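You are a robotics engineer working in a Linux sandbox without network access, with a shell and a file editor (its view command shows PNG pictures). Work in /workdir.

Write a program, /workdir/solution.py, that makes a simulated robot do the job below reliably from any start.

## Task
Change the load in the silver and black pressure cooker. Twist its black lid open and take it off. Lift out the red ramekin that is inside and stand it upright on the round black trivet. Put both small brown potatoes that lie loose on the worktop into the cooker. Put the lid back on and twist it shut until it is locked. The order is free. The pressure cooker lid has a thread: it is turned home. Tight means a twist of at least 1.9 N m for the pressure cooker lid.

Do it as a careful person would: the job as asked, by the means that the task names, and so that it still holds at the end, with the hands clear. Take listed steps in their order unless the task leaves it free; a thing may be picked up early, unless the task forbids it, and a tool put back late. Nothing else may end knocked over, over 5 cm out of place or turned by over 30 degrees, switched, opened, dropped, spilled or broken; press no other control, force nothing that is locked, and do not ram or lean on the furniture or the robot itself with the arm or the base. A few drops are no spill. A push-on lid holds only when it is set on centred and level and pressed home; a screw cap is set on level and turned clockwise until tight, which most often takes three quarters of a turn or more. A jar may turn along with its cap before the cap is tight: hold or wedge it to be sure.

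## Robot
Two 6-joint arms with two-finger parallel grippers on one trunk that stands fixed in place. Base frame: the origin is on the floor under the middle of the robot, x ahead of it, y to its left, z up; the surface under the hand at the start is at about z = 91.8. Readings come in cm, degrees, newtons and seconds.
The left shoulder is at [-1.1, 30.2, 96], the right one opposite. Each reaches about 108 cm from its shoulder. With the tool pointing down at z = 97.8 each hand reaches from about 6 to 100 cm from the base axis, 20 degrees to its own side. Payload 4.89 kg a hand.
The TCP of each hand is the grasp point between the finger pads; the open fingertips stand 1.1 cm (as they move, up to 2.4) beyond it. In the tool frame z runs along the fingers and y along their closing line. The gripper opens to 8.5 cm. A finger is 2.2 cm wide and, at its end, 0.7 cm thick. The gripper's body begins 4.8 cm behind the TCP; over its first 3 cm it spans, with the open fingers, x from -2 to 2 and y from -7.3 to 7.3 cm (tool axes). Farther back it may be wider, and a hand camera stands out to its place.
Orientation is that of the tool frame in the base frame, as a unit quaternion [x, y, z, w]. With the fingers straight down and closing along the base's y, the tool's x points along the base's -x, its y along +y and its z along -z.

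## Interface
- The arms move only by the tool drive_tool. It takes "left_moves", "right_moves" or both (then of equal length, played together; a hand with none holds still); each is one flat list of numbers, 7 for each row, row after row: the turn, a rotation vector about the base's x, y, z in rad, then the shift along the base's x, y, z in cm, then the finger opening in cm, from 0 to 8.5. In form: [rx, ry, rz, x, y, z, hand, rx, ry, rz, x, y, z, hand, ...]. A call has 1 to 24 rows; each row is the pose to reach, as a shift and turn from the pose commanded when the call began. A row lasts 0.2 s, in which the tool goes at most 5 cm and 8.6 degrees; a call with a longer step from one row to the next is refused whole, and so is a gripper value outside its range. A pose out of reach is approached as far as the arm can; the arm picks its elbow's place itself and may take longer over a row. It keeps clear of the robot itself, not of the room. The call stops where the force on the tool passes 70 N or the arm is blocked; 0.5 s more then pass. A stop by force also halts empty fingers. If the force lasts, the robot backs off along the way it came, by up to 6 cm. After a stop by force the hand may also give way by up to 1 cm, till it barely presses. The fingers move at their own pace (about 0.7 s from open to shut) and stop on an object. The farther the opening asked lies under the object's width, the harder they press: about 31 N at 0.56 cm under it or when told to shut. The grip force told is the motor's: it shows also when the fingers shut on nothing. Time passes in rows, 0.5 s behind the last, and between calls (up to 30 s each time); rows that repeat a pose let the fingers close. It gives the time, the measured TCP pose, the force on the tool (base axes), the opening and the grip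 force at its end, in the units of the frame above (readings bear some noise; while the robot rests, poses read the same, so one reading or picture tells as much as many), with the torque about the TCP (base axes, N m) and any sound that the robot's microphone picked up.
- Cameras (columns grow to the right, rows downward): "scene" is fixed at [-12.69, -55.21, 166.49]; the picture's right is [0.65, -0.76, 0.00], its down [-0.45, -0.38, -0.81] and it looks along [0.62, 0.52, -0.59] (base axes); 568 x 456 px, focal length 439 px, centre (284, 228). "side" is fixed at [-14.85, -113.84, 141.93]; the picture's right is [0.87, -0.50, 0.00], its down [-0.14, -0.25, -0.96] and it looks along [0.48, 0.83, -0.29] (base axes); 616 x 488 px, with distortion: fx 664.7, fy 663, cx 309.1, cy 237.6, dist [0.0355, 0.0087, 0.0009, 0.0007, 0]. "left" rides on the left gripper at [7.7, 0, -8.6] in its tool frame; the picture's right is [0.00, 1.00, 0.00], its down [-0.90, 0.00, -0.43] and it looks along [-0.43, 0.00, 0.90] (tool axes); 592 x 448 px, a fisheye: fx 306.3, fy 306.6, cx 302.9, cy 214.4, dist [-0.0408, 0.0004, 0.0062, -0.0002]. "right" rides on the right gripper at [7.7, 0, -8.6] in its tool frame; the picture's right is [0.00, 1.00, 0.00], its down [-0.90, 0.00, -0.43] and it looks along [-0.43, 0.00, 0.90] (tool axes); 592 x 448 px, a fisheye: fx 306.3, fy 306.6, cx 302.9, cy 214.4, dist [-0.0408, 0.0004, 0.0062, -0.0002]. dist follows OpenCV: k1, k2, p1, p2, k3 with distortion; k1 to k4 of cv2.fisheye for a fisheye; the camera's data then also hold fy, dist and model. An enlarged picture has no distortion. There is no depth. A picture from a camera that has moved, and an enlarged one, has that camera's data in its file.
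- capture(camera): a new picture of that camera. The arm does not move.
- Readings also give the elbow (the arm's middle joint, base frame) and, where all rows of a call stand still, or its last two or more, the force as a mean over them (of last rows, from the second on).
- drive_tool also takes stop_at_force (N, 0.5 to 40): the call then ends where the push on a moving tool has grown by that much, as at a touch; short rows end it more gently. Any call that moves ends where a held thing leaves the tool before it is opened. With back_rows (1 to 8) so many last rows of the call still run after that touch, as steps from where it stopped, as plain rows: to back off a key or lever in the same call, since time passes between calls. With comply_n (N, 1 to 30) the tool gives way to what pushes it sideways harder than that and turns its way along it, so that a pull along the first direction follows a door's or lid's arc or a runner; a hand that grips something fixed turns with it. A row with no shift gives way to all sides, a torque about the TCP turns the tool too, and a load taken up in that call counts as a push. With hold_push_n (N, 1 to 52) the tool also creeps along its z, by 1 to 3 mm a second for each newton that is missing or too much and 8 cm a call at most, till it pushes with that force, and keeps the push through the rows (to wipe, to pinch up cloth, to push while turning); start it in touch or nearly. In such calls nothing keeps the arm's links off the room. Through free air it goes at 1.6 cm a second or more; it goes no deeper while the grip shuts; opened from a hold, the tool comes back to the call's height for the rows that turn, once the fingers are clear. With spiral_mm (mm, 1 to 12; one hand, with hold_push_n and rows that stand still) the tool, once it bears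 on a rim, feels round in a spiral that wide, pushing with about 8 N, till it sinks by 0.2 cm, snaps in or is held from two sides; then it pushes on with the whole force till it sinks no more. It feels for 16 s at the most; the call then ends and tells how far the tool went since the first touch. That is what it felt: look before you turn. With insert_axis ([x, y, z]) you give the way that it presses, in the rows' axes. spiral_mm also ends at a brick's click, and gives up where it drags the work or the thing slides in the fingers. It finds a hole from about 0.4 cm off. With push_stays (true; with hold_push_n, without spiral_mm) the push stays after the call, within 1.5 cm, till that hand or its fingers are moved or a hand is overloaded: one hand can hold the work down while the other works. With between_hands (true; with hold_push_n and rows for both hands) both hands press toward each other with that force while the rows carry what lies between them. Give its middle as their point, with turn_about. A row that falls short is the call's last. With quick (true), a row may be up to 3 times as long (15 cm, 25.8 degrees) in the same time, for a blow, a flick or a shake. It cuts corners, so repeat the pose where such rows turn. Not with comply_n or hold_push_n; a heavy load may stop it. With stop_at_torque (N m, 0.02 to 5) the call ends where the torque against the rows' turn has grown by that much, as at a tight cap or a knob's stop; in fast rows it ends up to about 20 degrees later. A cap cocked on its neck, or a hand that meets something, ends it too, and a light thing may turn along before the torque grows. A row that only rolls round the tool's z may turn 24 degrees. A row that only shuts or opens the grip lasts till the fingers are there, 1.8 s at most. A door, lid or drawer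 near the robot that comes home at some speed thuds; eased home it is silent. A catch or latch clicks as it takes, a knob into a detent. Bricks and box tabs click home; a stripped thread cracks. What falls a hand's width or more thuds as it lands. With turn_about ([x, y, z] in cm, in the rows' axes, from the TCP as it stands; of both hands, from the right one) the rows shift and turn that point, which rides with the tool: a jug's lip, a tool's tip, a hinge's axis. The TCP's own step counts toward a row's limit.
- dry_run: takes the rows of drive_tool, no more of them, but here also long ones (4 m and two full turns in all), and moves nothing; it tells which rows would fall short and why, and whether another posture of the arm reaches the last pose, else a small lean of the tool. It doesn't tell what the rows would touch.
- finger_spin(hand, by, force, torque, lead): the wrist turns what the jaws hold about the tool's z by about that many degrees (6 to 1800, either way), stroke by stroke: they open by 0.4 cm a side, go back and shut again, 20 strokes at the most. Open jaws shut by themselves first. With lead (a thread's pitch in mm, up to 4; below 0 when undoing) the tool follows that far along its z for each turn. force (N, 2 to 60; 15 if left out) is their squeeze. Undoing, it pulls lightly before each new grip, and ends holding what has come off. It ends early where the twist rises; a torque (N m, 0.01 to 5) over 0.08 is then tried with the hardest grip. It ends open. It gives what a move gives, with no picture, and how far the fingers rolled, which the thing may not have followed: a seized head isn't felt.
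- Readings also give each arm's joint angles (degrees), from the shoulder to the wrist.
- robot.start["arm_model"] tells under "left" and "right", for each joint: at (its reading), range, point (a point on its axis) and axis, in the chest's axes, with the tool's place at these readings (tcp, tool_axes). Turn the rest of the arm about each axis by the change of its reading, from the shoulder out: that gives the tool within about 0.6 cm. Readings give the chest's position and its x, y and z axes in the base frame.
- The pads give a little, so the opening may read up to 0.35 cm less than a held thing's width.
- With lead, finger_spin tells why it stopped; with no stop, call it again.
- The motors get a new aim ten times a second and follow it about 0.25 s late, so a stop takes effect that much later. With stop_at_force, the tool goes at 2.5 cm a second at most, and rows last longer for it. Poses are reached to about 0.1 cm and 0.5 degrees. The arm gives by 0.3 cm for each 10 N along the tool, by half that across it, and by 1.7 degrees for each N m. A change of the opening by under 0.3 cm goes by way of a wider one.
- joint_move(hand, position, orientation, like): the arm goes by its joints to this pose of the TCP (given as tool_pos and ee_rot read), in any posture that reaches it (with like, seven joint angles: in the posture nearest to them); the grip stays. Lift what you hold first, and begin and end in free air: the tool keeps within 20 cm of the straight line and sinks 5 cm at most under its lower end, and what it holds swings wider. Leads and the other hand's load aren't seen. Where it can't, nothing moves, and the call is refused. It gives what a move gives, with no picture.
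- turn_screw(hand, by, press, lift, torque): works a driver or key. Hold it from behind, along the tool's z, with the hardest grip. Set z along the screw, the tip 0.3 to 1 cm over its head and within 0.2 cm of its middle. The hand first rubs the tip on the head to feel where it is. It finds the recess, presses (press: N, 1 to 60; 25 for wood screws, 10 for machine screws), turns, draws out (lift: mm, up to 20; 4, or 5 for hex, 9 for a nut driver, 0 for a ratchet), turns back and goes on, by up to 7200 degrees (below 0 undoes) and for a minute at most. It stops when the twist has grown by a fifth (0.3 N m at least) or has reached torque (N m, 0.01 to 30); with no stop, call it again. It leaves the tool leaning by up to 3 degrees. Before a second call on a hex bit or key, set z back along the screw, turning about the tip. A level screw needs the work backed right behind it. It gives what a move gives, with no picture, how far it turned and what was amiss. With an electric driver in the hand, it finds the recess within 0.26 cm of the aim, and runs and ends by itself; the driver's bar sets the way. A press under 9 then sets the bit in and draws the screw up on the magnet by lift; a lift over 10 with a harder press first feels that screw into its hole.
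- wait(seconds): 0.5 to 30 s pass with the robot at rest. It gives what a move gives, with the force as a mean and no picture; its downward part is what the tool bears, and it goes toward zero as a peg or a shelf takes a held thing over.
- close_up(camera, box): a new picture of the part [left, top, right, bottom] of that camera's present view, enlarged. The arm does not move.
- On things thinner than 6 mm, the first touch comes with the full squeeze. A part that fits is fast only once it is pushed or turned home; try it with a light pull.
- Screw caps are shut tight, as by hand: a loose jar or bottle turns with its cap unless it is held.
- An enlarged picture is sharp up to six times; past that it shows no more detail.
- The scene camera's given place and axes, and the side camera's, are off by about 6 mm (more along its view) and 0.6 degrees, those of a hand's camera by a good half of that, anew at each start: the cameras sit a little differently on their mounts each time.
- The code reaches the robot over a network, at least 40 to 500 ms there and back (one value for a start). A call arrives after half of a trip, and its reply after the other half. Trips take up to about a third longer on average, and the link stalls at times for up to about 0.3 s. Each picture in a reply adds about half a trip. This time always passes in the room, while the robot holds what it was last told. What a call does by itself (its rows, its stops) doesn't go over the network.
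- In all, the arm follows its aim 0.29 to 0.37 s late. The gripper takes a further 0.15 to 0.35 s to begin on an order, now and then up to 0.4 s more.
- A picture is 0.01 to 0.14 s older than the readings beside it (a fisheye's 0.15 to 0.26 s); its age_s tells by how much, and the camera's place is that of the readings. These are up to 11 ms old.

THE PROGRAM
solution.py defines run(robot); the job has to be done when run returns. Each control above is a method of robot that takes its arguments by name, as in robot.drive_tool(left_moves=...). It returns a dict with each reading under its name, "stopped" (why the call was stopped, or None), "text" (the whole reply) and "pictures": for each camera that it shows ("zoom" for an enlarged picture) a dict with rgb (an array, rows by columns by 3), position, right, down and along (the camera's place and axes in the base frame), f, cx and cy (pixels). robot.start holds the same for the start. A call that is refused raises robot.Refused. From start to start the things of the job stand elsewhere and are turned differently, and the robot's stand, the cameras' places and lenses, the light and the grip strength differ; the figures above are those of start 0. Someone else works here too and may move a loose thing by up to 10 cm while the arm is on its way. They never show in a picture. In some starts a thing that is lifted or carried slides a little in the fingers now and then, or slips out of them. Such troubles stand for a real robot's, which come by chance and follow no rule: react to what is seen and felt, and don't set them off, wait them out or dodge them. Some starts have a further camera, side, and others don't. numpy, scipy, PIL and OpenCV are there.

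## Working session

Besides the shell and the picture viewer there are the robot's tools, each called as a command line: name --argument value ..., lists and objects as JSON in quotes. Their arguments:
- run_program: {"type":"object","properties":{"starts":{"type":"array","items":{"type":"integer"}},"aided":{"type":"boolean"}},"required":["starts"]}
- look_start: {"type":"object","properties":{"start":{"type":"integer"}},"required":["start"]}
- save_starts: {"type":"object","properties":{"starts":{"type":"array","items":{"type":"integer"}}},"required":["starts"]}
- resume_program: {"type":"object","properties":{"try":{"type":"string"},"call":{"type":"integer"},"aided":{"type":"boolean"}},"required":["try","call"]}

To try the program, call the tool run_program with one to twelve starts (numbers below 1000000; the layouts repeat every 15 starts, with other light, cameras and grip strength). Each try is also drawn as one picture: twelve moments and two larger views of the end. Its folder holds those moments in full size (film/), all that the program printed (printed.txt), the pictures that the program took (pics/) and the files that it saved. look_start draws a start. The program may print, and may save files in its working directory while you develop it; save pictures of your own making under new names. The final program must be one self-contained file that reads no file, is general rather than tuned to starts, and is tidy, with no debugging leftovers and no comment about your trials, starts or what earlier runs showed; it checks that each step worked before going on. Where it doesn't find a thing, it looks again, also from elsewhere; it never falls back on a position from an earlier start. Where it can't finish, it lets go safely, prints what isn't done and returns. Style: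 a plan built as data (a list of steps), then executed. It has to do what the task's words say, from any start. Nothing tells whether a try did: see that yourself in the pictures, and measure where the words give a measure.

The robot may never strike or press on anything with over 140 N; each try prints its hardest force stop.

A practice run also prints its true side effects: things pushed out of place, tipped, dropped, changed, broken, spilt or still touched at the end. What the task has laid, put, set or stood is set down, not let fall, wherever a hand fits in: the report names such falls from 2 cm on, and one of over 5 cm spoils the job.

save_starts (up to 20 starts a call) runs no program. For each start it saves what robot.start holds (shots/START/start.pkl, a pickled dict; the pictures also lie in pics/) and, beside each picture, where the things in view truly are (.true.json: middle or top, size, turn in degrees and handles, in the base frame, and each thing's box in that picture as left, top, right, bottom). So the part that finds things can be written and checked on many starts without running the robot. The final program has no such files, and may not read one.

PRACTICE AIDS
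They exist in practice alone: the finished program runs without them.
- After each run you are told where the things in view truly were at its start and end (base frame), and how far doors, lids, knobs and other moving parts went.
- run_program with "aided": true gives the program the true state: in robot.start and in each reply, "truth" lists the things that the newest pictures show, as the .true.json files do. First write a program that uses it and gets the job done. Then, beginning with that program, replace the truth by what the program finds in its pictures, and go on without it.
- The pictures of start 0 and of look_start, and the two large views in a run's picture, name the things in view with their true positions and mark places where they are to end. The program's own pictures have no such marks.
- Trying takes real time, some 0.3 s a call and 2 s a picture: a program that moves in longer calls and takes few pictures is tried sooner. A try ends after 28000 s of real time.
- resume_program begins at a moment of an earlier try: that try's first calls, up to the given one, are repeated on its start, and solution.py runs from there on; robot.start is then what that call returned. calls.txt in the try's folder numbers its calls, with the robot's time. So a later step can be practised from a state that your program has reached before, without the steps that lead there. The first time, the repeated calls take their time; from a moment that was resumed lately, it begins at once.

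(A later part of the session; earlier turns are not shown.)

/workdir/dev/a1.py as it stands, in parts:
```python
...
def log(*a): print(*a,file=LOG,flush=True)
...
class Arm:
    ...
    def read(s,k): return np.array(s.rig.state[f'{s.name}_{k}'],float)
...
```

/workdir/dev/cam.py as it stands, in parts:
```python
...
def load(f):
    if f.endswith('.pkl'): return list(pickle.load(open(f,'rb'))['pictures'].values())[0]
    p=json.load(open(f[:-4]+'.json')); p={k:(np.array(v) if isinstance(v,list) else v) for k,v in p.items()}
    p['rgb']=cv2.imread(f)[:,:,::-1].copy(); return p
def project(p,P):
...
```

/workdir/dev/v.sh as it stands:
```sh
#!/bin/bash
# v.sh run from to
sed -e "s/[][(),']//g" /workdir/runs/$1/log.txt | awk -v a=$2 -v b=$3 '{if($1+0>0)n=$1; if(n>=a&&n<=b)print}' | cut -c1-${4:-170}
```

run_program --starts '[1,3,5,6,7,8,9,10]' --aided true

```text
start 1: the program ran to its end; ended at 274 s after 140 calls; force stops 0; side effects: pressure cooker was pushed out of place; picture: runs/008_start1/film.png
truly, at the start (base frame, cm): pressure cooker middle [65.0, 5.0, 100.0], turned -90.0 degrees; trivet top [53.9, 35.9, 93.6], turned 77.0 degrees; potato middle [63.1, -18.3, 93.5], turned -14.0 degrees; potato middle [52.2, -18.8, 93.9], turned -5.0 degrees; pressure cooker lid middle [65.0, 5.0, 111.9], turned -90.0 degrees; cooker cook key middle [54.0, 7.3, 96.2], slid to -0.0 (shut 0.0, open 0.2); trivet middle [53.9, 35.9, 92.7], turned 77.0 degrees; cooker off key middle [54.0, 2.7, 96.2], slid to -0.0 (shut 0.0, open 0.2)
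truly, at the end (base frame, cm): pressure cooker middle [62.9, 14.9, 100.0], turned -97.0 degrees; ramekin middle [54.0, 36.4, 95.9], turned -95.0 degrees; trivet top [53.9, 35.9, 93.6], turned 77.0 degrees; potato middle [62.1, 17.0, 96.5], turned 11.0 degrees; potato middle [64.4, 11.9, 96.9], turned -144.0 degrees; pressure cooker lid middle [62.9, 14.9, 111.9], turned -97.0 degrees; cooker cook key middle [52.3, 18.5, 96.2], slid to -0.0 (shut 0.0, open 0.2); cooker off key middle [51.7, 14.0, 96.2], slid to -0.0 (shut 0.0, open 0.2); trivet middle [53.9, 35.9, 92.7], turned 77.0 degrees
truly, parts that move: cooker cook key slides from 0 (shut) to 2 (open) mm: -0 at the start, -0 to -0 on the way, -0 at the end; cooker off key slides from 0 (shut) to 2 (open) mm: -0 at the start, -0 to -0 on the way, -0 at the end; linen drawer slides from 0 (shut) to 400 (open) mm: 0 at the start, 0 to 0 on the way, 0 at the end; end drawer slides from 0 (shut) to 400 (open) mm: 0 at the start, 0 to 0 on the way, 0 at the end; cutlery drawer slides from 0 (shut) to 400 (open) mm: 0 at the start, 0 to 0 on the way, 0 at the end

start 3: the program ran to its end; ended at 257 s after 139 calls; force stops 0; side effects: pressure cooker was pushed out of place; picture: runs/008_start3/film.png
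truly, at the start (base frame, cm): pressure cooker middle [60.0, -5.0, 100.0], turned -90.0 degrees; trivet top [45.1, 44.1, 93.6], turned -103.0 degrees; potato middle [59.0, -29.9, 93.5], turned 115.0 degrees; potato middle [54.9, -51.2, 93.9], turned -115.0 degrees; pressure cooker lid middle [60.0, -5.0, 111.9], turned -90.0 degrees; cooker cook key middle [49.0, -2.7, 96.2], slid to -0.0 (shut 0.0, open 0.2); cooker off key middle [49.0, -7.3, 96.2], slid to -0.0 (shut 0.0, open 0.2)
truly, at the end (base frame, cm): pressure cooker middle [57.5, 5.0, 100.0], turned -94.0 degrees; ramekin middle [45.1, 44.7, 95.9], turned -94.0 degrees; trivet top [45.1, 44.1, 93.6], turned -103.0 degrees; potato middle [56.1, 7.7, 96.5], turned -138.0 degrees; potato middle [59.0, 2.2, 96.9], turned 99.0 degrees; pressure cooker lid middle [57.5, 5.0, 111.9], turned -94.0 degrees; trivet middle [45.1, 44.1, 92.7], turned -103.0 degrees; cooker cook key middle [46.7, 8.0, 96.2], slid to -0.0 (shut 0.0, open 0.2); cooker off key middle [46.4, 3.4, 96.2], slid to -0.0 (shut 0.0, open 0.2); pressure cooker cord middle [62.7, -18.7, 94.5]; pastry brush middle [65.0, 28.0, 92.4], turned -86.0 degrees
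truly, parts that move: cooker cook key slides from 0 (shut) to 2 (open) mm: -0 at the start, -0 to -0 on the way, -0 at the end; cooker off key slides from 0 (shut) to 2 (open) mm: -0 at the start, -0 to -0 on the way, -0 at the end; linen drawer slides from 0 (shut) to 400 (open) mm: 0 at the start, 0 to 0 on the way, 0 at the end; end drawer slides from 0 (shut) to 400 (open) mm: 0 at the start, 0 to 0 on the way, 0 at the end; cutlery drawer slides from 0 (shut) to 400 (open) mm: 0 at the start, 0 to 0 on the way, 0 at the end

start 5: the program ran to its end; ended at 232 s after 138 calls; force stops 0; side effects: none; picture: runs/008_start5/film.png
truly, at the start (base frame, cm): pressure cooker middle [60.0, -5.0, 100.0], turned -90.0 degrees; trivet top [45.9, 21.6, 93.6], turned -4.0 degrees; potato middle [58.2, -27.0, 93.5], turned -117.0 degrees; potato middle [40.8, -47.8, 93.9], turned -63.0 degrees; pressure cooker lid middle [60.0, -5.0, 111.9], turned -90.0 degrees; cooker cook key middle [49.0, -2.7, 96.2], slid to -0.0 (shut 0.0, open 0.2); cooker off key middle [49.0, -7.3, 96.2], slid to -0.0 (shut 0.0, open 0.2); trivet middle [45.9, 21.6, 92.7], turned -4.0 degrees
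truly, at the end (base frame, cm): pressure cooker middle [60.0, -5.0, 100.0], turned -90.0 degrees; ramekin middle [46.0, 22.4, 95.9], turned -93.0 degrees; trivet top [45.9, 21.6, 93.6], turned -4.0 degrees; potato middle [58.2, -1.9, 96.5], turned -81.0 degrees; potato middle [61.3, -8.1, 96.9], turned 170.0 degrees; trivet middle [45.9, 21.6, 92.7], turned -4.0 degrees; pressure cooker lid middle [60.0, -5.0, 111.9], turned -90.0 degrees; cooker off key middle [49.0, -7.2, 96.2], slid to -0.0 (shut 0.0, open 0.2); pressure cooker cord middle [64.0, -28.9, 94.7]; cooker cook key middle [49.0, -2.7, 96.2], slid to -0.0 (shut 0.0, open 0.2); pastry brush middle [65.0, 28.0, 92.4], turned -86.0 degrees
truly, parts that move: cooker cook key slides from 0 (shut) to 2 (open) mm: -0 at the start, -0 to -0 on the way, -0 at the end; cooker off key slides from 0 (shut) to 2 (open) mm: -0 at the start, -0 to -0 on the way, -0 at the end; linen drawer slides from 0 (shut) to 400 (open) mm: 0 at the start, 0 to 0 on the way, 0 at the end; end drawer slides from 0 (shut) to 400 (open) mm: 0 at the start, 0 to 0 on the way, 0 at the end; cutlery drawer slides from 0 (shut) to 400 (open) mm: 0 at the start, 0 to 0 on the way, 0 at the end

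start 6: the program ran to its end; ended at 229 s after 139 calls; force stops 2, the hardest at 80 N; side effects: potato on the floor; pressure cooker plug was pushed out of place; trivet was pushed out of place; pressure cooker cord was pushed out of place; picture: runs/008_start6/film.png
truly, at the start (base frame, cm): pressure cooker middle [65.0, 0.0, 100.0], turned -90.0 degrees; trivet top [50.8, 24.7, 93.6], turned 116.0 degrees; potato middle [57.6, -39.7, 93.5], turned 163.0 degrees; potato middle [69.8, -20.0, 93.9], turned -107.0 degrees; pressure cooker lid middle [65.0, 0.0, 111.9], turned -90.0 degrees; cooker off key middle [54.0, -2.3, 96.2], slid to -0.0 (shut 0.0, open 0.2); cooker cook key middle [54.0, 2.3, 96.2], slid to -0.0 (shut 0.0, open 0.2); pressure cooker cord middle [70.1, -22.8, 95.1]; trivet middle [50.8, 24.7, 92.7], turned 116.0 degrees
truly, at the end (base frame, cm): pressure cooker middle [63.9, -4.2, 100.3], turned -83.0 degrees; ramekin middle [48.0, 31.1, 95.9], turned -84.0 degrees; trivet top [47.8, 31.0, 93.6], turned 125.0 degrees; potato middle [68.1, -36.1, 93.5], turned 33.0 degrees; potato middle [-78.8, 59.2, 2.1], turned -93.0 degrees; trivet middle [47.8, 31.0, 92.7], turned 125.0 degrees; pressure cooker lid middle [60.8, 16.1, 102.8], turned -122.0 degrees; cooker off key middle [53.3, -7.9, 96.7], slid to -0.0 (shut 0.0, open 0.2); cooker cook key middle [52.7, -3.4, 96.5], slid to -0.0 (shut 0.0, open 0.2); pressure cooker cord middle [64.4, -17.2, 95.3]
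truly, parts that move: cooker off key slides from 0 (shut) to 2 (open) mm: -0 at the start, -0 to -0 on the way, -0 at the end; cooker cook key slides from 0 (shut) to 2 (open) mm: -0 at the start, -0 to -0 on the way, -0 at the end; linen drawer slides from 0 (shut) to 400 (open) mm: 0 at the start, 0 to 0 on the way, 0 at the end; end drawer slides from 0 (shut) to 400 (open) mm: 0 at the start, 0 to 0 on the way, 0 at the end; cutlery drawer slides from 0 (shut) to 400 (open) mm: 0 at the start, 0 to 0 on the way, 0 at the end

start 7: the program crashed; ended at 5 s after 4 calls; force stops 0; side effects: none; picture: runs/008_start7/film.png
truly, at the start (base frame, cm): pressure cooker middle [70.0, 0.0, 100.0], turned -90.0 degrees; trivet top [53.1, 45.0, 93.6], turned -95.0 degrees; potato middle [78.1, -16.5, 93.9], turned 76.0 degrees; potato middle [65.3, -24.9, 93.9], turned -146.0 degrees; pressure cooker lid middle [70.0, 0.0, 111.9], turned -90.0 degrees; cooker off key middle [59.0, -2.3, 96.2], slid to -0.0 (shut 0.0, open 0.2)
truly, at the end (base frame, cm): pressure cooker middle [70.0, 0.0, 100.0], turned -90.0 degrees; trivet top [53.1, 45.0, 93.6], turned -95.0 degrees; potato middle [78.1, -16.5, 93.9], turned 76.0 degrees; potato middle [65.3, -24.9, 93.9], turned -146.0 degrees; trivet middle [53.1, 45.0, 92.7], turned -95.0 degrees
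truly, parts that move: cooker off key slides from 0 (shut) to 2 (open) mm: -0 at the start, -0 to -0 on the way, -0 at the end
Traceback (most recent call last):
  File "solution.py", line 155, in run
    take_lid(Rr,64); ramekin(L); put_lid(Rr,False); take_lid(L,10); potato(Rr,0); potato(Rr,1); Rr.home(); put_lid(L,True)
    ~~~~~~~~^^^^^^^
  File "solution.py", line 89, in take_lid
    c=cook(); yaw=g.th('pressure cooker lid')[0]['yaw']
                  ~~~~~~~~~~~~~~~~~~~~~~~~~~~^^^
IndexError: list index out of range

start 8: the program ran to its end; ended at 126 s after 78 calls; force stops 0; side effects: pressure cooker was pushed out of place; picture: runs/008_start8/film.png
truly, at the start (base frame, cm): pressure cooker middle [65.0, 5.0, 100.0], turned -90.0 degrees; trivet top [50.7, 31.9, 93.6], turned -7.0 degrees; potato middle [60.6, -21.5, 93.5], turned -78.0 degrees; potato middle [50.3, -14.1, 93.9], turned -18.0 degrees; pressure cooker lid middle [65.0, 5.0, 111.9], turned -90.0 degrees; cooker cook key middle [54.0, 7.3, 96.2], slid to -0.0 (shut 0.0, open 0.2); cooker off key middle [54.0, 2.7, 96.2], slid to -0.0 (shut 0.0, open 0.2); trivet middle [50.7, 31.9, 92.7], turned -7.0 degrees
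truly, at the end (base frame, cm): pressure cooker middle [63.4, 11.9, 100.0], turned -90.0 degrees; ramekin middle [50.7, 32.4, 95.9], turned -94.0 degrees; trivet top [50.7, 31.9, 93.6], turned -7.0 degrees; potato middle [60.6, -21.5, 93.5], turned -78.0 degrees; potato middle [50.3, -14.1, 93.9], turned -18.0 degrees; pressure cooker lid middle [62.6, 15.2, 111.8], turned -54.0 degrees; trivet middle [50.7, 31.9, 92.7], turned -7.0 degrees; cooker cook key middle [52.4, 14.1, 96.2], slid to -0.0 (shut 0.0, open 0.2); pastry brush middle [70.0, 38.0, 92.4], turned -86.0 degrees; cooker off key middle [52.4, 9.6, 96.2], slid to -0.0 (shut 0.0, open 0.2); whisk middle [79.0, 33.0, 94.5], turned -88.0 degrees; ramekin middle [76.0, 55.0, 94.1], turned -90.0 degrees
truly, parts that move: cooker cook key slides from 0 (shut) to 2 (open) mm: -0 at the start, -0 to -0 on the way, -0 at the end; cooker off key slides from 0 (shut) to 2 (open) mm: -0 at the start, -0 to -0 on the way, -0 at the end; linen drawer slides from 0 (shut) to 400 (open) mm: 0 at the start, 0 to 0 on the way, 0 at the end; end drawer slides from 0 (shut) to 400 (open) mm: 0 at the start, 0 to 0 on the way, 0 at the end; cutlery drawer slides from 0 (shut) to 400 (open) mm: 0 at the start, 0 to 0 on the way, 0 at the end
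lost

start 9: the program ran to its end; ended at 238 s after 139 calls; force stops 0; side effects: none; picture: runs/008_start9/film.png
truly, at the start (base frame, cm): pressure cooker middle [60.0, 5.0, 100.0], turned -90.0 degrees; trivet top [47.6, 45.2, 93.6], turned -47.0 degrees; potato middle [39.7, -10.7, 93.5], turned 169.0 degrees; potato middle [52.4, -52.5, 93.9], turned 121.0 degrees; pressure cooker lid middle [60.0, 5.0, 111.9], turned -90.0 degrees; cooker cook key middle [49.0, 7.3, 96.2], slid to -0.0 (shut 0.0, open 0.2); cooker off key middle [49.0, 2.7, 96.2], slid to -0.0 (shut 0.0, open 0.2)
truly, at the end (base frame, cm): pressure cooker middle [60.0, 5.0, 100.0], turned -90.0 degrees; ramekin middle [47.8, 45.8, 95.9], turned -94.0 degrees; trivet top [47.6, 45.2, 93.6], turned -47.0 degrees; potato middle [58.3, 8.0, 96.5], turned -109.0 degrees; potato middle [62.1, 2.0, 96.9], turned -25.0 degrees; pressure cooker lid middle [60.0, 5.0, 111.9], turned -91.0 degrees; trivet middle [47.6, 45.2, 92.7], turned -47.0 degrees; cooker cook key middle [49.0, 7.3, 96.2], slid to -0.0 (shut 0.0, open 0.2); cooker off key middle [49.0, 2.7, 96.2], slid to -0.0 (shut 0.0, open 0.2); pressure cooker cord middle [64.0, -18.9, 94.7]
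truly, parts that move: cooker cook key slides from 0 (shut) to 2 (open) mm: -0 at the start, -0 to -0 on the way, -0 at the end; cooker off key slides from 0 (shut) to 2 (open) mm: -0 at the start, -0 to -0 on the way, -0 at the end; linen drawer slides from 0 (shut) to 400 (open) mm: 0 at the start, 0 to 0 on the way, 0 at the end; end drawer slides from 0 (shut) to 400 (open) mm: 0 at the start, 0 to 0 on the way, 0 at the end; cutlery drawer slides from 0 (shut) to 400 (open) mm: 0 at the start, 0 to 0 on the way, 0 at the end

start 10: the program ran to its end; ended at 248 s after 140 calls; force stops 0; side effects: pressure cooker was pushed out of place; picture: runs/008_start10/film.png
truly, at the start (base frame, cm): pressure cooker middle [65.0, 5.0, 100.0], turned -90.0 degrees; trivet top [51.3, 37.2, 93.6], turned -44.0 degrees; potato middle [45.7, 1.2, 93.5], turned 8.0 degrees; potato middle [45.2, -53.0, 93.9], turned -151.0 degrees; pressure cooker lid middle [65.0, 5.0, 111.9], turned -90.0 degrees; cooker cook key middle [54.0, 7.3, 96.2], slid to -0.0 (shut 0.0, open 0.2); cooker off key middle [54.0, 2.7, 96.2], slid to -0.0 (shut 0.0, open 0.2); trivet middle [51.3, 37.2, 92.7], turned -44.0 degrees
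truly, at the end (base frame, cm): pressure cooker middle [62.5, 14.7, 100.0], turned -97.0 degrees; ramekin middle [51.0, 37.6, 95.9], turned -95.0 degrees; trivet top [51.3, 37.2, 93.6], turned -44.0 degrees; potato middle [61.3, 17.6, 96.5], turned 85.0 degrees; potato middle [64.0, 12.1, 96.9], turned 67.0 degrees; pressure cooker lid middle [62.5, 14.7, 111.9], turned -96.0 degrees; cooker cook key middle [51.9, 18.2, 96.2], slid to -0.0 (shut 0.0, open 0.2); trivet middle [51.3, 37.2, 92.7], turned -44.0 degrees; cooker off key middle [51.4, 13.7, 96.2], slid to -0.0 (shut 0.0, open 0.2)
truly, parts that move: cooker cook key slides from 0 (shut) to 2 (open) mm: -0 at the start, -0 to -0 on the way, -0 at the end; cooker off key slides from 0 (shut) to 2 (open) mm: -0 at the start, -0 to -0 on the way, -0 at the end; linen drawer slides from 0 (shut) to 400 (open) mm: 0 at the start, 0 to 0 on the way, 0 at the end; end drawer slides from 0 (shut) to 400 (open) mm: 0 at the start, 0 to 0 on the way, 0 at the end; cutlery drawer slides from 0 (shut) to 400 (open) mm: 0 at the start, 0 to 0 on the way, 0 at the end
```

```bash
cd /workdir; grep -c LOST runs/008*/log.txt; grep -hiE "sound|heard|thud|click|reach" runs/008*/log.txt | sed -E 's/.* w [0-9.]+ [0-9.]+ //' | sort | uniq -c | cut -c1-160
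```

```text
runs/008_start1/log.txt:0
runs/008_start10/log.txt:0
runs/008_start3/log.txt:0
runs/008_start5/log.txt:0
runs/008_start6/log.txt:0
runs/008_start7/log.txt:0
runs/008_start8/log.txt:2
runs/008_start9/log.txt:0
      1 heard: thud stops so far: 1, the hardest at 70 N
      1 heard: thud stops so far: 2, the hardest at 80 N stopped in row 1 (right hand): the force on the tool changed by as much as was asked; the 
      1 heard: thud, thud stops so far: 1, the hardest at 70 N stopped in row 1 (right hand): the force on the tool changed by as much as was asked; the 
```

```bash
cd /workdir; F='s/ (potato|trivet|ramekin)( -?[0-9.]+){5}//g'; for s in 1 3 5 8 6; do echo "#### $s"; dev/v.sh 008_start$s 66 76 400| sed -E "$F" | cut -c1-150; done
```

```text
#### 1
66 123.1 l 64.78 4.98 115.31 -54.4 0.2 0.2 F 0.6 0.7 -0.5 T -0.05 0.01 0.01 w 4.53 0.0
67 125.1 l 64.92 5.08 115.42 -54.4 0.1 0.2 F 4.7 2.5 0.1 T -0.37 -0.37 -0.02 w 1.58 30.7
  68 look gripped  cooker 65.0 5.0 100.0 -90.0 0 ker lid 65.0 5.0 112.0 -54.0 0
69 127.4 l 64.93 5.07 115.42 -54.5 0.5 0.1 F -0.3 1.2 -1.0 T -0.03 -0.18 -0.09 w 1.58 31.3 stopped in row 2 left hand: the force on the tool changed b
70 129.1 l 64.94 5.06 115.42 -54.4 0.4 0.0 F 2.1 2.4 0.5 T 0.19 0.16 0.01 w 1.58 30.9 stopped in row 2 left hand: the force on the tool changed by as 
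71 130.8 l 64.95 5.05 115.42 -54.4 0.3 -0.3 F -0.6 2.3 -3.6 T -0.16 0.06 0.01 w 1.58 30.9 stopped in row 2 left hand: the force on the tool changed by
72 132.4 l 64.95 5.04 115.42 -54.3 0.3 -0.3 F 1.9 0.4 0.1 T 0.33 0.28 0.05 w 1.59 30.6 stopped in row 2 left hand: the force on the tool changed by as
  73 look lifted  cooker 65.0 5.0 100.0 -90.0 0 ker lid 65.0 5.0 112.0 -54.0 0
74 136.7 l 56.87 36.92 120.04 -54.1 -0.5 0.1 F 0.4 0.5 -6.5 T 0.0 0.01 -0.05 w 1.55 31.2
  75 look aside  cooker 62.9 14.5 100.0 -90.0 0 ker lid 57.0 36.9 116.6 -54.0 0
== potato
76 138.7 r 37.94 -30.01 128.02 -0.2 -22.3 -0.1 F 0.2 0.1 0.2 T 0.02 0.01 0.02 w 8.51 0.0
#### 3
  66 look lidnear  cooker 60.0 -5.0 100.0 -90.0 0 ker lid 60.0 -5.0 112.0 -54.0 0
67 118.2 l 59.96 -4.92 115.4 -54.2 0.1 -0.1 F 0.6 -0.1 0.0 T -0.01 -0.03 -0.03 w 4.54 0.1
68 120.1 l 59.94 -4.93 115.4 -54.2 0.1 -0.1 F -0.3 -2.1 0.8 T -0.02 -0.01 -0.02 w 1.54 21.1
  69 look gripped  cooker 60.0 -5.0 100.0 -90.0 0 ker lid 60.0 -5.0 112.0 -54.0 0
70 122.1 l 59.95 -4.94 115.4 -54.3 0.4 -0.1 F -1.2 -0.7 0.2 T 0.03 0.24 0.01 w 1.54 21.2 stopped in row 2 left hand: the force on the tool changed by 
71 123.7 l 59.95 -4.94 115.4 -54.3 0.4 -0.1 F -0.7 0.7 -0.7 T -0.32 -0.18 -0.02 w 1.54 21.0 stopped in row 2 left hand: the force on the tool changed 
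72 125.3 l 59.95 -4.95 115.4 -54.3 0.2 -0.1 F -0.6 0.2 0.4 T 0.18 0.3 0.02 w 1.54 21.0 stopped in row 2 left hand: the force on the tool changed by as
73 126.9 l 59.96 -4.95 115.38 -54.3 0.1 -0.1 F 0.1 -1.8 -1.5 T 0.04 -0.2 -0.01 w 1.54 20.8 stopped in row 2 left hand: the force on the tool changed b
  74 look lifted  cooker 60.0 -5.0 100.0 -90.0 0 ker lid 60.0 -5.0 112.0 -54.0 0
75 130.8 l 52.01 27.05 119.88 -53.9 -0.2 -0.2 F 0.5 -0.4 -6.3 T 0.02 0.01 0.02 w 1.54 20.4
  76 look aside  cooker 57.7 4.7 100.0 -90.0 0 ker lid 52.1 27.0 116.5 -54.0 1
== potato
#### 5
  66 look lidnear  cooker 60.0 -5.0 100.0 -90.0 0 ker lid 60.0 -5.0 112.0 -54.0 0
67 106.1 l 60.03 -5.08 115.2 -54.0 0.2 -0.2 F -0.9 -0.2 0.3 T 0.02 -0.05 0.03 w 4.53 0.0
68 107.9 l 60.03 -5.07 115.21 -54.0 0.1 -0.1 F 1.4 0.2 1.0 T 0.39 0.28 -0.01 w 1.59 37.6
  69 look gripped  cooker 60.0 -5.0 100.0 -90.0 0 ker lid 60.0 -5.0 112.0 -54.0 0
70 109.5 l 60.03 -5.07 115.2 -54.0 0.2 -0.2 F -1.8 0.4 0.2 T -0.03 -0.17 -0.1 w 1.59 36.7 stopped in row 2 left hand: the force on the tool changed by
71 110.9 l 60.03 -5.06 116.7 -54.0 -0.2 0.5 F 1.0 -0.1 -5.8 T 0.01 -0.01 0.04 w 1.59 36.4
  72 look lifted  cooker 60.0 -5.0 100.0 -90.0 0 ker lid 60.0 -5.0 113.5 -54.0 1
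73 114.6 l 51.93 27.17 120.08 -53.7 0.2 -0.2 F -0.7 -0.4 -6.5 T 0.0 -0.01 -0.03 w 1.59 36.9
  74 look aside  cooker 60.0 -5.0 100.0 -90.0 0 ker lid 51.9 27.3 116.5 -54.0 0
== potato
75 116.0 r 38.02 -29.93 128.05 -0.3 -21.8 0.2 F 0.2 0.3 -0.3 T 0.01 0.02 -0.01 w 8.54 0.0
  76 look survey  cooker 60.0 -5.0 100.0 -90.0 0 ker lid 51.9 27.2 116.5 -54.0 0
#### 8
66 111.4 l 64.95 5.03 115.32 -54.0 0.2 -0.2 F 0.9 -0.3 -0.9 T 0.03 -0.01 0.02 w 4.5 0.0
67 113.2 l 64.96 5.04 115.32 -54.0 0.2 -0.2 F 0.6 -0.4 2.2 T 0.49 0.35 0.08 w 1.59 41.4
  68 look gripped  cooker 65.0 5.0 100.0 -90.0 0 ker lid 65.0 5.0 112.0 -54.0 0
69 115.2 l 64.96 5.04 115.32 -54.0 0.1 -0.2 F -1.3 -1.2 -0.1 T -0.06 -0.35 -0.22 w 1.59 41.9 stopped in row 2 left hand: the force on the tool changed
70 116.8 l 64.96 5.04 115.32 -54.0 0.1 -0.1 F -0.6 -0.1 -4.7 T 0.04 -0.08 -0.01 w 1.59 41.4 stopped in row 2 left hand: the force on the tool changed 
71 118.3 l 64.97 5.04 115.32 -54.0 0.1 -0.1 F 0.4 -0.6 -0.8 T 0.49 0.32 0.01 w 1.59 41.5 stopped in row 2 left hand: the force on the tool changed by 
72 119.9 l 64.97 5.04 115.31 -54.0 0.1 -0.1 F -4.5 1.8 -0.2 T 0.13 0.17 0.06 w 1.59 41.9 stopped in row 2 left hand: the force on the tool changed by 
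  73 look lifted  cooker 65.0 5.0 100.0 -90.0 0 ker lid 65.0 5.0 112.0 -54.0 0
74 123.2 l 58.55 30.87 119.12 -54.2 -0.5 0.0 F 0.3 -0.3 0.8 T 0.09 0.01 0.03 w 0.01 30.2 stopped in row 12 left hand: the held thing left the tool; th
  75 look LOST  cooker 63.4 11.9 100.0 -90.0 0 ker lid 62.6 15.2 111.8 -54.0 0
76 125.3 l 58.57 30.76 119.1 -54.2 -0.6 0.1 F 0.1 -0.3 0.5 T -0.02 -0.01 -0.02 w 0.01 30.3
#### 6
  66 look lidnear  cooker 65.0 0.0 100.0 -90.0 0 ker lid 65.0 0.0 112.0 -54.0 0
67 101.5 l 65.0 -0.02 115.36 -54.0 0.1 0.2 F 0.5 -0.4 0.3 T 0.01 0.01 -0.02 w 4.49 0.1
68 103.5 l 64.99 -0.04 115.37 -54.0 0.3 -0.0 F -0.6 -1.6 -0.4 T 0.07 -0.24 -0.1 w 1.57 29.6
  69 look gripped  cooker 65.0 0.0 100.0 -90.0 0 ker lid 65.0 0.0 112.0 -54.0 0
70 105.0 l 65.09 0.01 116.59 -53.9 0.3 -0.0 F -1.0 -0.6 -6.0 T -0.02 -0.02 -0.01 w 1.57 30.9
  71 look lifted  cooker 65.0 0.0 100.0 -90.0 0 ker lid 65.0 0.0 113.2 -54.0 0
72 108.5 l 56.88 32.12 120.05 -54.1 -0.2 -0.2 F 0.5 -0.1 -6.8 T 0.0 0.0 0.01 w 1.57 31.1
  73 look aside  cooker 65.0 0.0 100.0 -90.0 0 ker lid 56.9 32.1 116.2 -54.0 0
== potato
74 109.8 r 37.98 -30.0 128.01 -0.1 -21.8 0.4 F 0.5 0.5 -0.2 T 0.01 -0.01 -0.02 w 8.49 0.0
  75 look survey  cooker 65.0 0.0 100.0 -90.0 0 ker lid 56.9 32.1 116.2 -54.0 0
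76 115.1 r 68.99 -17.04 116.02 103.4 -0.1 -0.2 F -0.4 -0.2 -0.8 T -0.03 0.02 -0.02 w 8.49 0.2
```

```bash
cd /workdir; F='s/ (trivet|ramekin| cooker)( -?[0-9.]+){5}//g'; dev/v.sh 008_start6 76 104 400| sed -E "$F" | cut -c1-170; python - <<'E'
import pickle,glob
for f in sorted(glob.glob('/workdir/runs/008_start6/c*.pkl'))[22:34]:
    d=pickle.load(open(f,'rb')); print(f[-8:],[d.get(k) for k in('clock','left_grip_width','left_wrist_force','left_tool_pos')])
print(d.keys())
E
```

```text
76 115.1 r 68.99 -17.04 116.02 103.4 -0.1 -0.2 F -0.4 -0.2 -0.8 T -0.03 0.02 -0.02 w 8.49 0.2
  77 look potato potato 57.6 -39.7 93.5 163.0 27 potato 69.8 -20.0 93.9 -107.0 20 ker lid 56.9 32.1 116.2 -54.0 0
78 116.6 r 69.76 -19.89 112.98 103.4 -0.1 -0.2 F -0.4 0.0 1.0 T -0.04 0.0 0.01 w 8.49 0.1
79 118.3 r 69.89 -20.01 101.07 103.4 0.4 -0.0 F -0.7 -0.7 -0.3 T 0.02 -0.02 -0.01 w 8.49 0.1
  80 look potnear potato 57.6 -39.7 93.5 163.0 27 potato 69.8 -20.0 93.9 -107.0 20 ker lid 56.9 32.1 116.2 -54.0 0
81 119.6 r 69.71 -20.0 99.52 103.4 -0.2 -0.0 F -0.9 1.9 -0.5 T -0.02 0.02 -0.02 w 8.49 0.1
82 122.5 r 69.82 -20.17 94.16 103.9 -0.2 -0.0 F 0.0 0.3 -0.2 T 0.01 0.0 0.0 w 8.49 0.4
83 128.4 r 70.0 -20.17 94.51 103.6 -0.1 -0.3 F 2.8 -2.1 7.0 T 0.04 -0.06 -0.11 w 5.68 30.6
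  84 look grip potato 57.6 -39.7 93.5 163.0 27 potato 69.6 -20.2 93.9 -114.0 16 ker lid 56.9 32.1 116.2 -54.0 0
85 131.7 r 69.61 -19.83 114.02 103.9 0.2 1.0 F -0.4 2.4 -11.1 T -0.24 0.24 0.05 w 5.63 31.6
  86 look up potato 57.6 -39.7 93.5 163.0 27 potato 69.3 -19.8 113.4 -113.0 15 ker lid 56.9 32.1 116.1 -54.0 0
87 134.4 r 63.46 3.08 116.56 120.1 -0.9 -4.0 F 0.4 4.4 31.4 T 0.82 -0.79 0.07 w 5.94 31.0
  88 look overpot potato 57.6 -39.7 93.5 163.0 27 potato 63.2 2.6 116.3 -103.0 26 ker lid 56.8 32.1 116.2 -54.0 0
89 136.0 r 63.21 3.04 115.14 120.5 -1.2 -3.9 F 0.4 0.5 2.1 T -0.02 -0.01 -0.02 w 7.08 0.1 stops so far: 1 the hardest at 70 N stopped in row 4 right hand: the force on th
90 137.1 r 63.46 3.05 115.92 120.6 -1.0 -6.3 F 3.9 2.0 18.1 T 0.53 -0.92 0.0 w 3.43 30.6 heard: thud thud stops so far: 1 the hardest at 70 N stopped in row 1 right hand:
  91 look in potato 57.6 -39.7 93.5 163.0 27 potato 4.4 33.0 24.0 -14.0 131 ker lid 56.9 32.1 116.2 -54.0 0
92 139.8 r 63.53 2.93 116.08 120.6 -0.8 -6.2 F 0.4 -0.1 -0.7 T 0.03 -0.01 -0.04 w 4.95 0.1 heard: thud stops so far: 1 the hardest at 70 N
93 141.2 r 62.75 2.88 114.86 119.8 -0.9 2.5 F -9.2 2.2 44.5 T -0.03 1.18 -0.07 w 6.06 21.3 stops so far: 1 the hardest at 70 N
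94 142.7 r 63.23 3.41 120.19 120.0 0.7 -0.1 F 1.1 0.4 -0.9 T -0.02 0.0 -0.01 w 8.53 0.1 stops so far: 1 the hardest at 70 N
  95 look potdone potato 57.6 -39.7 93.5 163.0 27 potato -78.8 59.2 2.1 -93.0 20 ker lid 56.9 32.1 116.2 -54.0 0
== potato
96 148.4 r 38.13 -29.67 128.01 0.5 -21.6 -0.2 F -0.2 0.0 0.1 T 0.04 0.0 0.03 w 8.53 0.0 stops so far: 1 the hardest at 70 N
97 149.4 r 38.0 -29.85 128.0 0.0 -22.0 -0.1 F -0.6 -0.7 0.5 T 0.0 0.0 -0.01 w 8.53 0.1 stops so far: 1 the hardest at 70 N
  98 look survey potato 57.6 -39.7 93.5 163.0 27 potato -78.8 59.2 2.1 -93.0 20 ker lid 56.9 32.1 116.2 -54.0 0
99 154.1 r 57.93 -36.55 116.07 85.8 0.2 -0.1 F -0.1 0.8 -0.1 T 0.0 -0.03 -0.01 w 8.53 0.1 stops so far: 1 the hardest at 70 N
  100 look potato potato 57.6 -39.7 93.5 163.0 27 potato -78.8 59.2 2.1 -93.0 20 ker lid 56.9 32.1 116.2 -54.0 0
101 155.6 r 57.61 -39.73 112.99 85.8 -0.4 -0.1 F -0.6 -0.3 0.0 T -0.03 0.0 0.0 w 8.53 0.1 stops so far: 1 the hardest at 70 N
102 157.3 r 57.6 -39.84 101.13 85.8 0.1 0.1 F 0.3 -0.1 -0.1 T 0.02 0.02 0.03 w 8.53 0.1 stops so far: 1 the hardest at 70 N
  103 look potnear potato 57.6 -39.7 93.5 163.0 27 potato -78.8 59.2 2.1 -93.0 20 ker lid 56.9 32.1 116.2 -54.0 0
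104 158.6 r 57.62 -39.62 99.39 86.2 0.1 0.1 F 0.3 1.0 -0.3 T -0.01 0.02 0.03 w 8.53 0.1 stops so far: 1 the hardest at 70 N
c069.pkl [None, None, None, None]
c071.pkl [None, None, None, None]
c073.pkl [None, None, None, None]
c075.pkl [None, None, None, None]
c077.pkl [None, None, None, None]
c080.pkl [None, None, None, None]
c084.pkl [None, None, None, None]
c086.pkl [None, None, None, None]
c088.pkl [None, None, None, None]
c091.pkl [None, None, None, None]
c095.pkl [None, None, None, None]
c098.pkl [None, None, None, None]
dict_keys(['stopped', 'text', 'taken', 'truth', 'pictures'])
```

View /workdir/runs/008_start6/film.png

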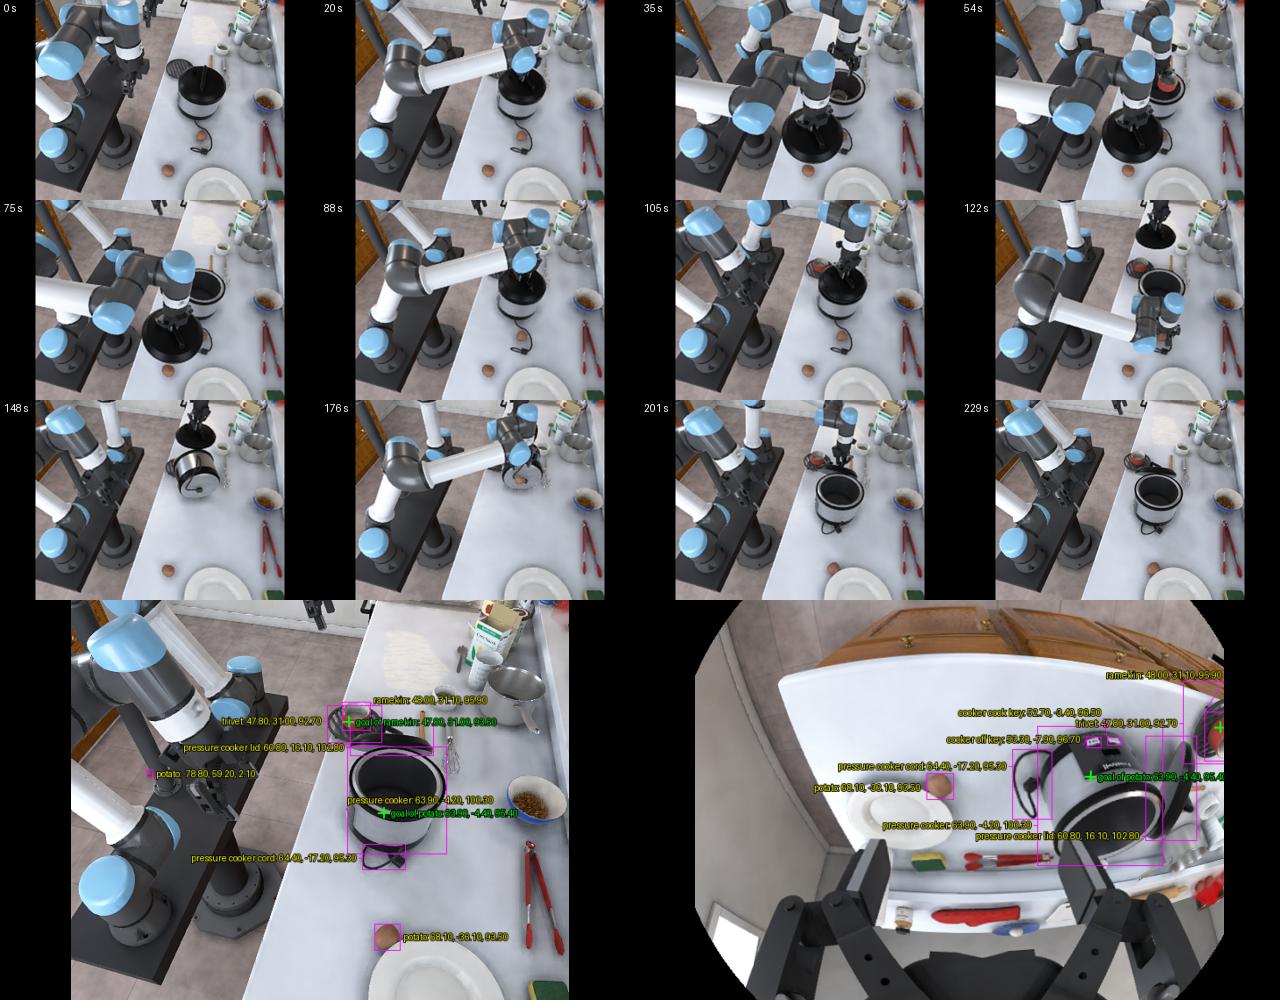

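```bash
cd /workdir
python - <<'E'
import pickle,glob,re,numpy as np
for r in sorted(glob.glob('/workdir/runs/00[68]_*')):
    tags={int(m[1]):m[2] for m in re.finditer(r'(\d+) look (\w*)',open(r+'/log.txt').read())}
    out=[]
    for n,t in tags.items():
        d=pickle.load(open(f'{r}/c{n:03d}.pkl','rb')); p=list(d['pictures'].values())[0]
        A=np.array([p['right'],p['down'],p['along']]); x=-.902*A[1]-.432*A[2]; z=-.432*A[1]+.902*A[2]; T=np.array([x,A[0],z]); tcp=p['position']-7.7*x+8.6*z
        nm={'lifted':'pressure cooker lid','over':'pressure cooker lid','pinched':'ramekin','neartrivet':'ramekin','grip':'potato','overpot':'potato'}.get(t)
        c=[q for q in d['truth'] if q['name']==nm]
        if c:
            q=min(c,key=lambda q:np.linalg.norm(q['centre']-tcp)); out.append(t[:4]+' '+' '.join('%.1f'%v for v in T@(q['centre']-tcp))+'/%d'%q['tilt'])
    print(r[-11:],' | '.join(out))
E
```

```text
/006_start0 lift -0.2 0.0 3.1/0 | pinc -0.3 3.9 2.9/1 | near -0.4 3.9 3.0/2 | over -0.2 0.0 3.1/0 | lift 0.2 -0.0 3.3/0 | grip -0.0 -0.2 0.1/20 | over -0.1 -0.3 0.1/21 | grip -0.0 -0.0 1.2/27 | over -0.0 0.0 1.2/27 | over 0.1 -0.1 3.3/0
006_start12 lift 0.0 -0.0 3.1/0 | pinc -0.3 4.0 2.7/0 | near -0.3 3.9 2.7/3 | over 0.0 0.0 3.1/0 | lift 0.1 -0.0 3.4/0 | grip -0.2 0.1 0.6/27 | over -0.1 0.1 0.6/27 | grip -0.1 -0.1 0.3/20 | over 0.1 -0.1 0.1/24 | over 0.0 -0.1 3.4/1
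/008_start1 lift -0.1 0.0 3.1/0 | pinc -0.3 4.2 2.7/0 | near -0.3 4.1 2.8/2 | over -0.1 -0.0 3.1/0 | lift -0.1 0.1 3.4/0 | grip 0.7 0.0 0.8/27 | over 0.6 0.1 0.8/27 | grip 0.1 0.1 0.2/21 | over 0.0 0.1 0.2/21 | over -0.1 0.1 3.4/0
008_start10 lift 0.0 -0.1 3.1/1 | pinc -0.3 4.1 2.6/0 | near -0.3 4.1 2.6/2 | over -0.1 -0.1 3.1/1 | lift -0.1 0.1 3.2/0 | grip 0.1 0.0 0.7/28 | over 0.1 0.1 0.7/29 | grip 0.2 0.1 0.2/20 | over 0.2 0.1 0.3/20 | over -0.2 -0.0 3.3/0
/008_start3 lift -0.2 -0.1 3.1/0 | pinc -0.2 3.9 2.7/0 | near -0.2 4.0 2.9/3 | over -0.2 0.0 3.9/1 | lift 0.0 0.1 3.4/0 | grip 0.2 -0.1 0.8/27 | over 0.1 -0.1 0.8/27 | grip 0.1 0.2 0.3/20 | over -0.0 0.2 0.5/20 | over -0.0 0.1 3.9/0
/008_start5 lift -0.0 -0.0 3.0/0 | pinc -0.4 4.1 2.7/0 | near -0.3 4.1 2.9/7 | over -0.1 -0.0 3.1/0 | lift -0.1 -0.0 3.2/1 | grip -0.0 0.1 0.6/27 | over -0.0 0.0 0.7/27 | grip 0.0 -0.3 0.3/21 | over 0.1 -0.4 0.3/20 | over -0.1 -0.0 3.6/0
/008_start6 lift -0.0 0.0 3.1/0 | pinc -0.2 4.0 2.7/0 | near -0.2 3.9 2.8/3 | over 0.0 -0.0 3.1/0 | lift 0.1 0.0 3.5/0 | grip -0.0 0.3 0.5/16 | over 0.3 0.4 0.2/26 | grip -0.0 -0.0 0.7/26 | over 0.0 0.0 0.6/25 | over 0.2 0.2 3.9/4
/008_start7 
/008_start8 lift -0.0 -0.1 3.1/0 | pinc -0.3 4.0 2.8/0 | near -0.3 4.0 2.9/2 | over 0.0 -0.0 3.9/0 | lift 0.0 0.0 3.4/0
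/008_start9 lift -0.2 -0.0 3.0/0 | pinc -0.3 4.0 2.7/0 | near -0.4 3.9 2.7/2 | over -0.1 0.0 3.1/0 | lift 0.0 -0.0 3.3/0 | grip -0.2 -0.0 0.6/27 | over -0.1 -0.1 0.6/27 | grip -0.4 0.3 0.4/20 | over -0.3 0.4 0.4/20 | over 0.1 -0.0 3.4/0
```

```bash
cd /workdir; python - <<'E'
import sys; sys.path.insert(0,'/workdir/dev')
from cam import *
def rect(p,z=91.8,res=.2):
    X,Y=np.meshgrid(np.arange(115,25,-res),np.arange(105,-80,-res),indexing='ij')
    uv=project(p,np.stack([X,Y,X*0+z],-1)).astype(np.float32); im=cv2.remap(p['rgb'],uv[...,0],uv[...,1],cv2.INTER_CUBIC)
    for x in range(30,115,10):
        for y in range(-70,105,10): cv2.circle(im,(int((105-y)/res),int((115-x)/res)),3 if y==0 else 1,(0,200,0),-1)
    return im
r='runs/008_start9/'
a=np.hstack([rect(load(r+'c002.pkl')),rect(load(r+'c004.pkl'))])
b=np.hstack([rect(load('shots/12/pics/000_scene.png')),rect(load('shots/15/pics/000_scene.png'))])
c=np.hstack([load(r+'c002.pkl')['rgb'],load(r+'c004.pkl')['rgb']]); c=np.pad(c,((0,0),(0,a.shape[1]-c.shape[1]),(0,0)))
cv2.imwrite('pics/m.jpg',np.vstack([a,b,c])[:,:,::-1])
E
```

```text
(no output)
```

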